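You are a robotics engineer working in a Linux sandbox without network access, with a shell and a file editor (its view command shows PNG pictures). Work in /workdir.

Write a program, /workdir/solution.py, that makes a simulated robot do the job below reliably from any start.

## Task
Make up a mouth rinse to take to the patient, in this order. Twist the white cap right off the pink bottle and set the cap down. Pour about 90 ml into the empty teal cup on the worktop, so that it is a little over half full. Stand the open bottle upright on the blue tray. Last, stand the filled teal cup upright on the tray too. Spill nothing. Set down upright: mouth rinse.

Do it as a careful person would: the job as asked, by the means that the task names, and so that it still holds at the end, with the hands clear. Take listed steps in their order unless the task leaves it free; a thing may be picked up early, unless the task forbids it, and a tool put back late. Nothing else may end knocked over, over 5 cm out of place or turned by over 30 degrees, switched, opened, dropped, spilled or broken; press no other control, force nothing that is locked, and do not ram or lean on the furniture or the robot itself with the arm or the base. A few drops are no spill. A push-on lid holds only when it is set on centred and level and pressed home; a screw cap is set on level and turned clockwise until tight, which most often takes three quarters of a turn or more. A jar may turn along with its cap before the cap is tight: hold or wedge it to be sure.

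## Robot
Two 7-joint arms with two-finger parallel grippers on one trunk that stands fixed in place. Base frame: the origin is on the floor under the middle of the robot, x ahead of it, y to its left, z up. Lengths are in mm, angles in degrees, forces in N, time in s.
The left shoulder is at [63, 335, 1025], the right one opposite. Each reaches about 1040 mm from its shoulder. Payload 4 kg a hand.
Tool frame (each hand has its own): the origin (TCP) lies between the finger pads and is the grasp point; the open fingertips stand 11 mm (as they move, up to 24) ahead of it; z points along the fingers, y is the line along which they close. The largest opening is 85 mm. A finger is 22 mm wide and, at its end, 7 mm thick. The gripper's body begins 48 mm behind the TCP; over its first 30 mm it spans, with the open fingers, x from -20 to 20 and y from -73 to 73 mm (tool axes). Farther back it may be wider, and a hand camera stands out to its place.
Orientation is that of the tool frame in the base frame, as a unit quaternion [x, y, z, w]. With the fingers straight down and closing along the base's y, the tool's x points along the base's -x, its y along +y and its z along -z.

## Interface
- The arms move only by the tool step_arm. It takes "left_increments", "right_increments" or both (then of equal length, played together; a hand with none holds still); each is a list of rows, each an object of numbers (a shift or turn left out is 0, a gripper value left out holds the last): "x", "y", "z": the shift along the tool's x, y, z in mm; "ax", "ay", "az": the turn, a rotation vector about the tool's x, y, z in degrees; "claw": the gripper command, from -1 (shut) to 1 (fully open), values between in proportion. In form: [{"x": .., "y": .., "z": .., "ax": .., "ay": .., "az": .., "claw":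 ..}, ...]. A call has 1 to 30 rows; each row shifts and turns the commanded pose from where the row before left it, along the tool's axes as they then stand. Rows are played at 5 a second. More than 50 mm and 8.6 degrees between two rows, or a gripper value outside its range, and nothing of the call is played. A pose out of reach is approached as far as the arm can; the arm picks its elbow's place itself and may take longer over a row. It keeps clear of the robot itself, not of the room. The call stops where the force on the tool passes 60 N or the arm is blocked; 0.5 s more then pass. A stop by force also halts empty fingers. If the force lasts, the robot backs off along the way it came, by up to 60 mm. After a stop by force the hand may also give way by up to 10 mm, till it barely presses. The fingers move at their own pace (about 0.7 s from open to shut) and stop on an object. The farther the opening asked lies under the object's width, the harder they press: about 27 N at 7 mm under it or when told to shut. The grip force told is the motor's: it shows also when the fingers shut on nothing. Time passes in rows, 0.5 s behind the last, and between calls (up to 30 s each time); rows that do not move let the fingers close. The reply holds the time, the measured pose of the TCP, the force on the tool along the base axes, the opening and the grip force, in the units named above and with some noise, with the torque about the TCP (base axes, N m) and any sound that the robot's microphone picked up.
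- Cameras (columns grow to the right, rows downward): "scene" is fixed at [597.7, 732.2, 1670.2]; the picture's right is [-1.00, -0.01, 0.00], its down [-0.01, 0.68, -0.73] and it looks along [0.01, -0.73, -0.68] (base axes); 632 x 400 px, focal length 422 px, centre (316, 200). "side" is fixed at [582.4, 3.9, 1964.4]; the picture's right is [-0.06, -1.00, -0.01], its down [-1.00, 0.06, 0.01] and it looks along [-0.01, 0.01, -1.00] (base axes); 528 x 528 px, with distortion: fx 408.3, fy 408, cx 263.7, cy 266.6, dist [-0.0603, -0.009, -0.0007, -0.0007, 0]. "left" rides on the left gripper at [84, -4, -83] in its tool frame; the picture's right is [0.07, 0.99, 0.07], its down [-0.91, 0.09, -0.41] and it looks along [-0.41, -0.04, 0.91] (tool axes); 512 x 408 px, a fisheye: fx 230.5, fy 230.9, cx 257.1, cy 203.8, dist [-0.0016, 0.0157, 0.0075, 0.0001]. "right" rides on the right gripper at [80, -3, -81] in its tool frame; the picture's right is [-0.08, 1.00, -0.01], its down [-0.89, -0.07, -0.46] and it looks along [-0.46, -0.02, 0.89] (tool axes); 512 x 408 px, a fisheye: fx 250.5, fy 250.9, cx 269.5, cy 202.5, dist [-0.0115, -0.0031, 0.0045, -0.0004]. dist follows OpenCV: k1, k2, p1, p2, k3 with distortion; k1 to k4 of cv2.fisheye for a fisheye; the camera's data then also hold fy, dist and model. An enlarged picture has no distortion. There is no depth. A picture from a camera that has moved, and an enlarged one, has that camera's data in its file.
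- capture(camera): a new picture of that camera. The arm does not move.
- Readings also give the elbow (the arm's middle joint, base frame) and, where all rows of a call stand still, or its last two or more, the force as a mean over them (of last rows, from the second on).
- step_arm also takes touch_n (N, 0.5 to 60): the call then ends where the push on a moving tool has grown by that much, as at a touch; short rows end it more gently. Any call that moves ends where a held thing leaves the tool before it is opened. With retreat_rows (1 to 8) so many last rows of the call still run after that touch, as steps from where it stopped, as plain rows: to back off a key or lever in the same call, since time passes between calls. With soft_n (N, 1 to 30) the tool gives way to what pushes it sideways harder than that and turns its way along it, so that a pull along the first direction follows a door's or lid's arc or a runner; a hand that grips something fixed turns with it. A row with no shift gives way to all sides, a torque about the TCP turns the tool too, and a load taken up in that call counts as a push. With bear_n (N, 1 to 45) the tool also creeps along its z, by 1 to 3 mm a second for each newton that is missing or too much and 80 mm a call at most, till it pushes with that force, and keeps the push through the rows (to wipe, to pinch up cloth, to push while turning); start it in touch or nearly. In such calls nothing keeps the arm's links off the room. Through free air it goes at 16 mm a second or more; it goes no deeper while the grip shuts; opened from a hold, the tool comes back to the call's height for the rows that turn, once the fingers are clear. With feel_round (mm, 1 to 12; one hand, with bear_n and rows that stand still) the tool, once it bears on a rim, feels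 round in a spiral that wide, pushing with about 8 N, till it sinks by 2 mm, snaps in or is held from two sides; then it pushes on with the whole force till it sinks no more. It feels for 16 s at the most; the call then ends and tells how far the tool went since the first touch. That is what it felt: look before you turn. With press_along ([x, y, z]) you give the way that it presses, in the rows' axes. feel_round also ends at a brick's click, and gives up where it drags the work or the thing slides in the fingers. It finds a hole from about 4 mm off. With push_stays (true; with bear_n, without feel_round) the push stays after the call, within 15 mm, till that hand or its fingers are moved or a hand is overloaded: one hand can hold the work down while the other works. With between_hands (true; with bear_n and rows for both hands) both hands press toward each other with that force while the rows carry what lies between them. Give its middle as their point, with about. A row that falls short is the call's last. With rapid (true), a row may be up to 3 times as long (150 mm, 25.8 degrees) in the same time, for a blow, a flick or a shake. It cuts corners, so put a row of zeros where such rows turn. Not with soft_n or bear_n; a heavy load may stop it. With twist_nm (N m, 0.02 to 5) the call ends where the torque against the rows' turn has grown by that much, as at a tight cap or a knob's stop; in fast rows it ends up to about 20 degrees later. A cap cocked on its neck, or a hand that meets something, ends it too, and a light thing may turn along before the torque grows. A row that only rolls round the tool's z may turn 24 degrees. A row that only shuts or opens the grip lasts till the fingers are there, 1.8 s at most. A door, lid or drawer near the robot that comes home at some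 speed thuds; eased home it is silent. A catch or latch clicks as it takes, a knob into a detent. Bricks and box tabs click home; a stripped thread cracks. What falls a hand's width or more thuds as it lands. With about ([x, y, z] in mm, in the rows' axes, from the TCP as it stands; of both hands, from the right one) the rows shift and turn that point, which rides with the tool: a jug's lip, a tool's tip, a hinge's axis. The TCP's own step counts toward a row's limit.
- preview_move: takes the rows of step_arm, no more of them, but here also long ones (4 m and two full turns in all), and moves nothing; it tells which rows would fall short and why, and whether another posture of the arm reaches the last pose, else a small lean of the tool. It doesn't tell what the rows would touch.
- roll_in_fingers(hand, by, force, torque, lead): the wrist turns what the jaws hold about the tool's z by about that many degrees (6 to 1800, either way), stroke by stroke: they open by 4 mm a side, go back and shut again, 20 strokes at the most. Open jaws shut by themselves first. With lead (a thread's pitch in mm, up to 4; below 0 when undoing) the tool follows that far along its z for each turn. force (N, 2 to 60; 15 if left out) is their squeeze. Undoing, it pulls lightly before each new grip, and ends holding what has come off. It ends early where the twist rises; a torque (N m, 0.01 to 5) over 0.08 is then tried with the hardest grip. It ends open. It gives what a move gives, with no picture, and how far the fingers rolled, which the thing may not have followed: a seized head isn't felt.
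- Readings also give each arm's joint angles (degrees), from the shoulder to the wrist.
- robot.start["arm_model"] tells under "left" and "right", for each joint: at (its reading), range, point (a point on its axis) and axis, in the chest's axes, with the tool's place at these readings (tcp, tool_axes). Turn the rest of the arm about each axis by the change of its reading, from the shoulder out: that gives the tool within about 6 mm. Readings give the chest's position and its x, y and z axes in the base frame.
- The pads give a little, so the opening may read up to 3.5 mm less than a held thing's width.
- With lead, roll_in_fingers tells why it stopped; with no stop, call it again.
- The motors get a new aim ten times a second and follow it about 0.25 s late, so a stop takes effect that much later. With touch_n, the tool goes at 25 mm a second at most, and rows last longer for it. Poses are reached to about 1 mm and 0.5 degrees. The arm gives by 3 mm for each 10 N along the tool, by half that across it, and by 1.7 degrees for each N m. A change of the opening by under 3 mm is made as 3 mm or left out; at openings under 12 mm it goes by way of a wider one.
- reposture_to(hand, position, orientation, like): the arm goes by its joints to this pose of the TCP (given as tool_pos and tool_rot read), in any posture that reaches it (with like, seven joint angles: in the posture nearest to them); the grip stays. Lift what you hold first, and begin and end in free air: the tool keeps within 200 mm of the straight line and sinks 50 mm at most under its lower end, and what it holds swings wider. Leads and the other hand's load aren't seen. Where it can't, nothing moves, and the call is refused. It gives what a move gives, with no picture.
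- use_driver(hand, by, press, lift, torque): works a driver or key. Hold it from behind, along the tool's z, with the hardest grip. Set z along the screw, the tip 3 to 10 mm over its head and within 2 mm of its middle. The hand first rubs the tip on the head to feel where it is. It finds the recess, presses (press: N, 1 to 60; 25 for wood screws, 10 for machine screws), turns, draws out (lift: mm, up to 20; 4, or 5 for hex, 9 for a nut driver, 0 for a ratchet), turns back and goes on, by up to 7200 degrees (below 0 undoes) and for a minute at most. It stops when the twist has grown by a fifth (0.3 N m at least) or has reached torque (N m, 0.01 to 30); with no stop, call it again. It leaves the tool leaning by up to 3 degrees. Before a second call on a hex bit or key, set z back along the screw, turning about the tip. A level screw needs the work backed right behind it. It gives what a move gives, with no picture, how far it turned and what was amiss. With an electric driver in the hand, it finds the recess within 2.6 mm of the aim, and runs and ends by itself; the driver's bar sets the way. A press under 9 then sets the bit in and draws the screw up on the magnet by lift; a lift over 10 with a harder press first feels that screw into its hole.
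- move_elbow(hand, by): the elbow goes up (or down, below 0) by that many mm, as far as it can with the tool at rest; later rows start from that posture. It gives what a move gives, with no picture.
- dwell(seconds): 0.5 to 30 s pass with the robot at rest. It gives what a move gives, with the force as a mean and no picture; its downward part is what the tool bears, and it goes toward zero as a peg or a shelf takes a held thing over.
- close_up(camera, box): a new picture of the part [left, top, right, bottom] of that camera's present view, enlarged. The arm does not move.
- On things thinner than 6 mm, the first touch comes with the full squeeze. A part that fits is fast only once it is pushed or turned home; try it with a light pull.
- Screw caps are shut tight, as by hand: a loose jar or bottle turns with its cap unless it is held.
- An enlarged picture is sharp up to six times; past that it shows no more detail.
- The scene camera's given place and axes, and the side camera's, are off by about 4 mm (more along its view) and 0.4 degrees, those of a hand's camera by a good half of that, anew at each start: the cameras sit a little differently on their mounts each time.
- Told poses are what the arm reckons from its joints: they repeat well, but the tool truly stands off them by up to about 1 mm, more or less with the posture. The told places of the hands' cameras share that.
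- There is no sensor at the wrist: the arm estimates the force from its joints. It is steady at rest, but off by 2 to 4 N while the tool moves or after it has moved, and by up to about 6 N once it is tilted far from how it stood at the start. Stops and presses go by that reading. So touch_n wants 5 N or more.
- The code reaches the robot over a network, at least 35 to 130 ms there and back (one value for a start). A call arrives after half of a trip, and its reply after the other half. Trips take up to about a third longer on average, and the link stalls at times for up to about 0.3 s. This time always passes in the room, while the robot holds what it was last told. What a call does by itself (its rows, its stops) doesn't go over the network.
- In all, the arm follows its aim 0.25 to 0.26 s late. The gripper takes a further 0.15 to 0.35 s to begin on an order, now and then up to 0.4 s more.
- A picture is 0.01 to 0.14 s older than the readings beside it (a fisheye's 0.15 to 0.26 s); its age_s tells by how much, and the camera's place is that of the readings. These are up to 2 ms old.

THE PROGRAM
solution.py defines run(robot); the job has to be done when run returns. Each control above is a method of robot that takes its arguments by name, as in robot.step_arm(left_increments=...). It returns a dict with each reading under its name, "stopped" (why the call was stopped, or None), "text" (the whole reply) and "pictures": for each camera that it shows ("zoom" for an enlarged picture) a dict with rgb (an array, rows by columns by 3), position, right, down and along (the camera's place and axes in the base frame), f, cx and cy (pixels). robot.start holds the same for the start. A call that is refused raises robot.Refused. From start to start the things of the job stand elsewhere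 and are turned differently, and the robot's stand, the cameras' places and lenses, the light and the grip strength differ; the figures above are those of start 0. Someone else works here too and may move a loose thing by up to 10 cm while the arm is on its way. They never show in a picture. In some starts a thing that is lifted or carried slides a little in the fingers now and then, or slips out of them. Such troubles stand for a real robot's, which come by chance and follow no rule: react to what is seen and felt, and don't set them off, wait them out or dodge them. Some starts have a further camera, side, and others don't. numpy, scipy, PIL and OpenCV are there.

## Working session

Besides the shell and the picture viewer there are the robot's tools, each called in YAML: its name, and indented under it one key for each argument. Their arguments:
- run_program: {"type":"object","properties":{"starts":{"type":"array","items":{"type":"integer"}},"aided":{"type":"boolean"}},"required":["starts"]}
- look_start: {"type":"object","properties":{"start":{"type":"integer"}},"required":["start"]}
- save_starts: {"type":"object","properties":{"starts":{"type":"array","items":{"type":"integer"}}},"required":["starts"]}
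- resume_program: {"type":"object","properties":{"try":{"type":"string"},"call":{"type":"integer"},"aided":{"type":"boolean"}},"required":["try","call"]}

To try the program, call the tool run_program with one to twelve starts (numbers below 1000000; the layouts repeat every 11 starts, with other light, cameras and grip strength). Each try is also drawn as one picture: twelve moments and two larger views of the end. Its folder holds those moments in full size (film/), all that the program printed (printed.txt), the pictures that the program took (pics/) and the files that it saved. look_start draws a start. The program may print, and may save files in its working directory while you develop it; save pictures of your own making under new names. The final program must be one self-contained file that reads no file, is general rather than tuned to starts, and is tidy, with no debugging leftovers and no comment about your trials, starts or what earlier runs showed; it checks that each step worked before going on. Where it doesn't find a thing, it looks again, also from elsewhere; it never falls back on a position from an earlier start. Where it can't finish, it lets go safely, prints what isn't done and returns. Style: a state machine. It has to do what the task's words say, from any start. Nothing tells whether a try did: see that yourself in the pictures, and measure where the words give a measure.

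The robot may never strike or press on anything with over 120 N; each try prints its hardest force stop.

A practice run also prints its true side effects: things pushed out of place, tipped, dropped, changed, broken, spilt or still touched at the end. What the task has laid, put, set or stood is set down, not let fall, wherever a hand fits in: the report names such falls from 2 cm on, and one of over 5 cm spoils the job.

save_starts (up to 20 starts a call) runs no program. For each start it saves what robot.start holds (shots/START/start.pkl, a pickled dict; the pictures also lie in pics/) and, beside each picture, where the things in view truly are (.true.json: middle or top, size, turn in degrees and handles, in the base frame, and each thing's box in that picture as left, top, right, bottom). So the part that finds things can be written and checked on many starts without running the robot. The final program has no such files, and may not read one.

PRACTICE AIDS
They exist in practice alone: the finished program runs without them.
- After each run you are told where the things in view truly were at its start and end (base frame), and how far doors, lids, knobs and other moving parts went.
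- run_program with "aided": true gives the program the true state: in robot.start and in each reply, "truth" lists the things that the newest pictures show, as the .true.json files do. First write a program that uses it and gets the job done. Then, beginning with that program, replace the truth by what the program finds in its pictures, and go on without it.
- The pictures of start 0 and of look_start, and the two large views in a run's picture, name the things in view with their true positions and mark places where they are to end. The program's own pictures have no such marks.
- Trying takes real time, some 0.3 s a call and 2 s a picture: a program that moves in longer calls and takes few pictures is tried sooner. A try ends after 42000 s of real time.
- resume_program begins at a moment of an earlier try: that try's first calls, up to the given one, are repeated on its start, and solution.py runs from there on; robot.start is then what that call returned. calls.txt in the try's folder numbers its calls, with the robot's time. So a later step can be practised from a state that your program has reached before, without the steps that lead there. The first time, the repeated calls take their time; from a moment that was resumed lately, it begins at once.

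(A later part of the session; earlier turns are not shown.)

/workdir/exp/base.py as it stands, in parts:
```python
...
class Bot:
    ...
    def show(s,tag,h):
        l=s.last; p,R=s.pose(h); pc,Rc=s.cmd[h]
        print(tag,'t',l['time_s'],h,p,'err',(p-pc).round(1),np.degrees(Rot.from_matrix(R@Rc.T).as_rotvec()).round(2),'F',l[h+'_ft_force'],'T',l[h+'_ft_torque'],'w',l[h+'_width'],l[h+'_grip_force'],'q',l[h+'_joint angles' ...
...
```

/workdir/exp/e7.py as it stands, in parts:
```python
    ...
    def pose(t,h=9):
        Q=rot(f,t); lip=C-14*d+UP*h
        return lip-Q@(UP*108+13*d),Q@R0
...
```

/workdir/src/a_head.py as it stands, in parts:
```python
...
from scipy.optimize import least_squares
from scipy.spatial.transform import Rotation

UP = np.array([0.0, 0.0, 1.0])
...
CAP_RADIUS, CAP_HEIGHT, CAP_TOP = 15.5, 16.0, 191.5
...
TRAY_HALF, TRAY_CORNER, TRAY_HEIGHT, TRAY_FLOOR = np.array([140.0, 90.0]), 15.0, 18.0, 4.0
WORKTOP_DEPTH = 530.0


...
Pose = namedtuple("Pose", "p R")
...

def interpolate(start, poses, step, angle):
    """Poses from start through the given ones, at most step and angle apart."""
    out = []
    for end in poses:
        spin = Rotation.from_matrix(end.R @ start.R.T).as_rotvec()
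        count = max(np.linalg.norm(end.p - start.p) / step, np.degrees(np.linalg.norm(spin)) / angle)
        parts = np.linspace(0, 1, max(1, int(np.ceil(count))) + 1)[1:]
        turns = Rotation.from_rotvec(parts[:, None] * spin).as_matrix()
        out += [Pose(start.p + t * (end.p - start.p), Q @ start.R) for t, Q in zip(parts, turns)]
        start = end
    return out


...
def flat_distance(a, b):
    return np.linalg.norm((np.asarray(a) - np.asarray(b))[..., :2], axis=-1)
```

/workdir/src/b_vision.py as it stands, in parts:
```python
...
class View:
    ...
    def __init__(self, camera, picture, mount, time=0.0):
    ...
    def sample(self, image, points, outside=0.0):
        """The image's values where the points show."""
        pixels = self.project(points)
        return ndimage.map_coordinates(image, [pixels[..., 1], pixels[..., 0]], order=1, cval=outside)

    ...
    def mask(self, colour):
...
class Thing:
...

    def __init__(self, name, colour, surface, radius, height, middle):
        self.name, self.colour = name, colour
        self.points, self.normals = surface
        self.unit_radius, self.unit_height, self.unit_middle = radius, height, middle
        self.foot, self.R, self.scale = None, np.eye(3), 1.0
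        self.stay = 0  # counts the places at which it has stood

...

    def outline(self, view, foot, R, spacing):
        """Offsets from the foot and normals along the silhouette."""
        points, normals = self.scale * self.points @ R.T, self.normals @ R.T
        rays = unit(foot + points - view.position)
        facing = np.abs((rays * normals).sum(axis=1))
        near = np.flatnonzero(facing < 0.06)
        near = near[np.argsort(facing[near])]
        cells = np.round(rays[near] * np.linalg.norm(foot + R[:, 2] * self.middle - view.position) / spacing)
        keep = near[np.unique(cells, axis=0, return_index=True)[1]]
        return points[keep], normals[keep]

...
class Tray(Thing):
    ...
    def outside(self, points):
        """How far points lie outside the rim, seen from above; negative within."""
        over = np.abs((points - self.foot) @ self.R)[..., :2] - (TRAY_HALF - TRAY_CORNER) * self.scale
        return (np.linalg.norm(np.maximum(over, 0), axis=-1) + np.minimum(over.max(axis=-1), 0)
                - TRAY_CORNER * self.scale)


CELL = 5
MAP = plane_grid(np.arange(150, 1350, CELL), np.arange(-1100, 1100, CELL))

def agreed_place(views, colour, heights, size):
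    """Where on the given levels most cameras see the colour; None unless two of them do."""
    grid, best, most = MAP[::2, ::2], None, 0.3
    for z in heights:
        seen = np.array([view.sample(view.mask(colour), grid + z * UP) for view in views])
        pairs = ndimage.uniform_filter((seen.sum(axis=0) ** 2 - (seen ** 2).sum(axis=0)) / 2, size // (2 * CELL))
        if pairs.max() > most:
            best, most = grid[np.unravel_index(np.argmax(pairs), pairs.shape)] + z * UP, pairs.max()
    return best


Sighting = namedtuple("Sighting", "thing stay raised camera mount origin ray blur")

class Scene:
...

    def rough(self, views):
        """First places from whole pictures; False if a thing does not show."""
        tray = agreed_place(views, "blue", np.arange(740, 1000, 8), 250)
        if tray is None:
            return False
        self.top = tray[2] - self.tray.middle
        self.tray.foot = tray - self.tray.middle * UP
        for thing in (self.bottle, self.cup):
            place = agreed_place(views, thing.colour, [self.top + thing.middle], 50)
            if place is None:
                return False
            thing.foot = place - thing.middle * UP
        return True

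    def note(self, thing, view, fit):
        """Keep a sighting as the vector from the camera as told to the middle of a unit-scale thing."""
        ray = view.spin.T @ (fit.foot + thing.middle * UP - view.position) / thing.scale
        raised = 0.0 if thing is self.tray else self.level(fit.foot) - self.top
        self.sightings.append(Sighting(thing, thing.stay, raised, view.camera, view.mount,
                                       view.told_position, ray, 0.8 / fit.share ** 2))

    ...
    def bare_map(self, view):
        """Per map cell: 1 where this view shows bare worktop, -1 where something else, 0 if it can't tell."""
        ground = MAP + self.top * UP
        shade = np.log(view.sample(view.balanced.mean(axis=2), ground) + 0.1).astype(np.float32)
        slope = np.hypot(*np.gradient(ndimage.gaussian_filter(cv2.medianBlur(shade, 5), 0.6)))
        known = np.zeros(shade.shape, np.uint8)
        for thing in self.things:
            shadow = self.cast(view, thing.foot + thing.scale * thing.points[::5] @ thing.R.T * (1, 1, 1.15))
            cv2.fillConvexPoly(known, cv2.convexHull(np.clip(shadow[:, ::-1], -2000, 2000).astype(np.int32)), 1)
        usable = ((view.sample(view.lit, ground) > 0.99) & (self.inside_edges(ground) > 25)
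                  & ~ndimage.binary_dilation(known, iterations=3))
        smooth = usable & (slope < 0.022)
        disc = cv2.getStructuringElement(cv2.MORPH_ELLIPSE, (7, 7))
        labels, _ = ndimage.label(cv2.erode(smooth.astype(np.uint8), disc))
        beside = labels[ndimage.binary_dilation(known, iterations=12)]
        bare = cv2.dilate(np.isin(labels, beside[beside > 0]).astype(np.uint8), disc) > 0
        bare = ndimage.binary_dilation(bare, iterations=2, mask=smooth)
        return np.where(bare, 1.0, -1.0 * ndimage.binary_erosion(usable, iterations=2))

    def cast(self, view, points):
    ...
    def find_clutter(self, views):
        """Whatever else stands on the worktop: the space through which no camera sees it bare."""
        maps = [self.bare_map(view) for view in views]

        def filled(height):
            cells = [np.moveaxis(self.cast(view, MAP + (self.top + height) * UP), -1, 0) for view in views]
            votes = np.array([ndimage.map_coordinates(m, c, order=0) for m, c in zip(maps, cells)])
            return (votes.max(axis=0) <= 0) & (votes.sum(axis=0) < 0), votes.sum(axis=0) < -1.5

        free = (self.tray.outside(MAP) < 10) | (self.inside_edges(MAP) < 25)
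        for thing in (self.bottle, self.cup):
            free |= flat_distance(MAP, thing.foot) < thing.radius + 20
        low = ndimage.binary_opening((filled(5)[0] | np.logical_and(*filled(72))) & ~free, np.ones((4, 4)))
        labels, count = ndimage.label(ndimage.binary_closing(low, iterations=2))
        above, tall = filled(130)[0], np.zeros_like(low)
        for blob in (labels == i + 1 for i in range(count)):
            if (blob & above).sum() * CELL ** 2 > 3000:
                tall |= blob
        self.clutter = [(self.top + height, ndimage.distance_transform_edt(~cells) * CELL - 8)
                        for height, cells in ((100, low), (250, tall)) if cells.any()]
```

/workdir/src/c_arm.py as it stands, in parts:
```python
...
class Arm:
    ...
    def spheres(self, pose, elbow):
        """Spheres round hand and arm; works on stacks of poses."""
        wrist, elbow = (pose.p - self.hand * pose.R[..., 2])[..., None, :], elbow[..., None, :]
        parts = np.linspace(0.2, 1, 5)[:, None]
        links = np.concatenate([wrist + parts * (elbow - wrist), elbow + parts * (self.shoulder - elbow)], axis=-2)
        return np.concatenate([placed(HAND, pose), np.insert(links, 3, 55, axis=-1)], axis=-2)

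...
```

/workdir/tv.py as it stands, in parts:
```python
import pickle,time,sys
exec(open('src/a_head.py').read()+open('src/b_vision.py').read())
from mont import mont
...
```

```bash
cd /workdir && python - <<'E'
import re
s=open('src/a_head.py').read()
s=s.replace("WORKTOP_DEPTH = 530.0\n","WORKTOP_DEPTH, CABINET_DEPTH, CABINET_HEIGHT = 512.0, 300.0, 590.0\n")
s=s.replace('''def interpolate(start''','''def standing(foot, azimuth):
    """Upright poses; feet and azimuths may be stacks that broadcast."""
    shape = np.broadcast_shapes(np.shape(foot)[:-1], np.shape(azimuth))
    turns = Rotation.from_rotvec(np.radians(np.reshape(azimuth, (-1, 1))) * UP).as_matrix()
    return Pose(np.broadcast_to(foot, (*shape, 3)),
                np.broadcast_to(turns.reshape(*np.shape(azimuth), 3, 3), (*shape, 3, 3)))


def compose(outer, inner):
    return Pose(outer.p + outer.R @ inner.p, outer.R @ inner.R)


def inverse(pose):
    return Pose(-pose.p @ pose.R, pose.R.T)


def placed(spheres, pose):
    """Spheres (x, y, z, radius) taken from a pose's frame to the base frame; the pose may be a stack."""
    centres = pose.p[..., None, :] + spheres[:, :3] @ np.swapaxes(pose.R, -1, -2)
    return np.concatenate([centres, np.broadcast_to(spheres[:, 3:], (*centres.shape[:-1], 1))], axis=-1)


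def spacing(spheres, others):
    """The least gap between two sets of spheres; the first may be a stack of sets."""
    gaps = cdist(spheres.reshape(-1, 4)[:, :3], others[:, :3]) - others[:, 3]
    return (gaps.min(axis=1).reshape(spheres.shape[:-1]) - spheres[..., 3]).min(axis=-1)


def solid_gap(beside, above):
    """The distance from a solid, given how far beside it and how far above it a point is."""
    return np.hypot(np.maximum(beside, 0), np.maximum(above, 0)) + np.minimum(np.maximum(beside, above), 0)


def interpolate(start''')
s=s.replace("from scipy.spatial.transform","from scipy.spatial.distance import cdist\nfrom scipy.spatial.transform")
open('src/a_head.py','w').write(s)

s=open('src/b_vision.py').read()
s=s.replace("def outline(self, view, foot, R, spacing)","def outline(self, view, foot, R, pitch)").replace("view.position) / spacing)","view.position) / pitch)")
# rough search
old=s[s.index("def agreed_place"):s.index("Sighting = ")]
new='''def agreed_place(views, colour, z, size):
    """Where on a level most cameras see the colour, and how well they agree there."""
    grid = MAP[::2, ::2] + z * UP
    seen = np.array([view.sample(view.mask(colour), grid) for view in views])
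    open_ = np.array([view.sample(view.lit * (1 - view.black), grid) for view in views])
    votes, vetoes = seen.sum(axis=0), (open_ * (1 - seen)).sum(axis=0)
    agreement = ndimage.uniform_filter(np.maximum(votes - 1, 0) / (1 + vetoes), size // (2 * CELL))
    return grid[np.unravel_index(np.argmax(agreement), agreement.shape)], agreement.max()


'''
s=s.replace(old,new)
old=s[s.index("    def rough(self"):s.index("    def note(self")]
new='''    def rough(self, views):
        """First places from whole pictures; False if a thing does not show."""
        found = {top: [agreed_place(views, thing.colour, top + thing.middle, size)
                       for thing, size in zip(self.things, (200, 90, 80))] for top in np.arange(740.0, 1000, 10)}
        top = max(found, key=lambda z: sum(agreement for _, agreement in found[z]))
        if min(agreement for _, agreement in found[top]) < 0.15:
            return False
        self.top = top
        for thing, (place, _) in zip(self.things, found[top]):
            thing.foot = place - thing.middle * UP
        return True

'''
s=s.replace(old,new)
old=s[s.index("        low = ndimage.binary_opening((filled(5)"):]
new='''        (base, _), (knee, _), (rim, agreed), (above, _) = map(filled, (5, 35, 72, 130))
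        base = ndimage.binary_dilation(ndimage.binary_opening(base, np.ones((4, 4))), iterations=3)
        low = ndimage.binary_opening((base & (knee | rim) | rim & agreed) & ~free, np.ones((4, 4)))
        tall = ndimage.binary_opening(low & above, np.ones((7, 7)))
        self.clutter = [(height, ndimage.distance_transform_edt(~cells) * CELL - 8)
                        for height, cells in ((105, low), (260, tall)) if cells.any()]

    def ground(self, spheres):
        """The height of the flat things under each sphere."""
        points, reach = spheres[..., :3], spheres[..., 3] + 10
        raised = self.tray.outside(points) < reach
        if self.cap is not None:
            raised |= flat_distance(points, self.cap) < reach + CAP_RADIUS
        return self.top + raised * self.tray.height

    def clearance(self, spheres, ignore=()):
        """The least gap between a set of spheres and the room; height over flat things counts fivefold."""
        points, radii = spheres[..., :3], spheres[..., 3]
        depth, height = points @ self.inward, points[..., 2] - self.top
        gaps = [self.wall - depth, solid_gap(self.wall - CABINET_DEPTH - depth, CABINET_HEIGHT - height)]
        gaps += [solid_gap(flat_distance(points, thing.foot) - thing.radius, height - thing.height) - 6
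                 for thing in (self.bottle, self.cup) if thing not in ignore]
        cell = np.clip((points - MAP[0, 0])[..., :2] / CELL + 0.5, 0, np.array(MAP.shape[:2]) - 1).astype(int)
        gaps += [solid_gap(beside[cell[..., 0], cell[..., 1]], height - top) for top, beside in self.clutter]
        over = points[..., 2] - radii - self.ground(spheres)
        return np.minimum(np.min(gaps, axis=0) - radii, 5 * (over - 2)).min(axis=-1)
'''
s=s.replace(old,new)
s=s.replace('''        bare = ndimage.binary_dilation(bare, iterations=2, mask=smooth)
''','''        bare = ndimage.binary_dilation(bare, iterations=2, mask=smooth)
        bare |= (view.sample(view.mask("blue"), ground) > 0.5) & (self.tray.outside(ground) < 20)
''')
s=s.replace('''    def __init__(self, name, colour, surface, radius, height, middle):
        self.name, self.colour = name, colour
''','''    def __init__(self, name, colour, surface, radius, height, middle):
        self.name, self.colour = name, colour
''')
open('src/b_vision.py','w').write(s)
E
python tv.py
```

```text
0 True z -0.3 (rough 8) [-1.   1.1] 0.9% [-2.1  1.8] 0.5% [-1.3  2.1] 1.3% [0.85, 1.0, 0.95, 0.95, 0.88, 0.91, 0.96, 0.92, 0.87] edge -3.0 570 1095 507
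1 True z -4.8 (rough 5) [0.9 2.9] 1.4% [0.8 1.9] 1.9% [-0.2  0.6] 1.6% [0.92, 0.93, 0.91, 0.82, 0.85, 0.88, 0.94, 1.0, 0.88] edge -0.5 545 1070 505
2 True z -2.2 (rough -8) [-0.9 -1.2] 1.4% [0.2 0.1] 1.6% [ 0.5 -0.8] 1.6% [0.8, 0.96, 0.95, 0.93, 0.88, 0.9, 0.79, 0.86, 0.87] edge -4.5 545 1060 508
3 True z -2.0 (rough -10) [-2.5 -0.2] 1.3% [-1.5  1.8] 1.2% [ 0.7 -0.5] 2.1% [0.83, 1.0, 0.98, 0.8, 0.74, 0.68, 0.96, 0.98, 0.88] edge 0.0 540 1040 502
4 True z 0.3 (rough -4) [-1.7 -1.4] 0.6% [-2.4  0.7] 0.3% [-0.9  1.2] 0.7% [0.53, 1.0, 0.64, 0.78, 0.92, 0.81, 0.79, 0.84, 0.83] edge 3.5 555 1075 517
5 True z -2.1 (rough -2) [-3.6  0.2] 0.8% [-3.8  3.4] 0.9% [-1.6  3.5] 1.1% [0.54, 0.8, 0.67, 0.84, 0.96, 0.9, 0.33, 0.93, 0.81] edge -4.5 535 1045 506
6 True z 0.4 (rough -3) [ 0.9 -0.2] 1.0% [ 1.4 -0.2] 0.5% [ 1.3 -1. ] 1.3% [0.84, 0.99, 0.96, 0.85, 0.89, 0.91, 0.9, 0.91, 0.87] edge 2.0 550 1060 505
7 True z -0.4 (rough 1) [-0.6  1.8] 1.3% [0.7 4.1] 1.6% [1.6 3. ] 1.4% [0.92, 0.85, 0.74, 0.76, 0.96, 0.85, 0.93, 0.94, 0.8] edge 0.5 550 1050 506
8 True z -1.9 (rough -20) [-0.8 -0.1] 1.0% [-1.8  1. ] 1.0% [-1.9  1.7] 0.9% [0.66, 0.63, 0.3, 0.93, 0.81, 0.99, 0.88, 0.96, 1.0] edge 41.0 585 1110 509
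10 True z 0.1 (rough -1) [-1.4 -2.1] 0.0% [-1.1  1.4] -0.0% [-0.4  0.6] 1.4% [0.96, 0.91, 0.92, 0.59, 0.84, 0.84, 0.85, 0.86, 0.82] edge 2.5 530 1030 509
20 True z -2.6 (rough -7) [-1.1 -0.4] 1.1% [-1.1  0.1] 1.1% [-1.5 -1. ] 1.1% [1.0, 0.91, 0.99, 0.86, 0.74, 0.81, 0.94, 1.0, 0.87] edge 2.0 540 1055 510
2.356159210205078
```

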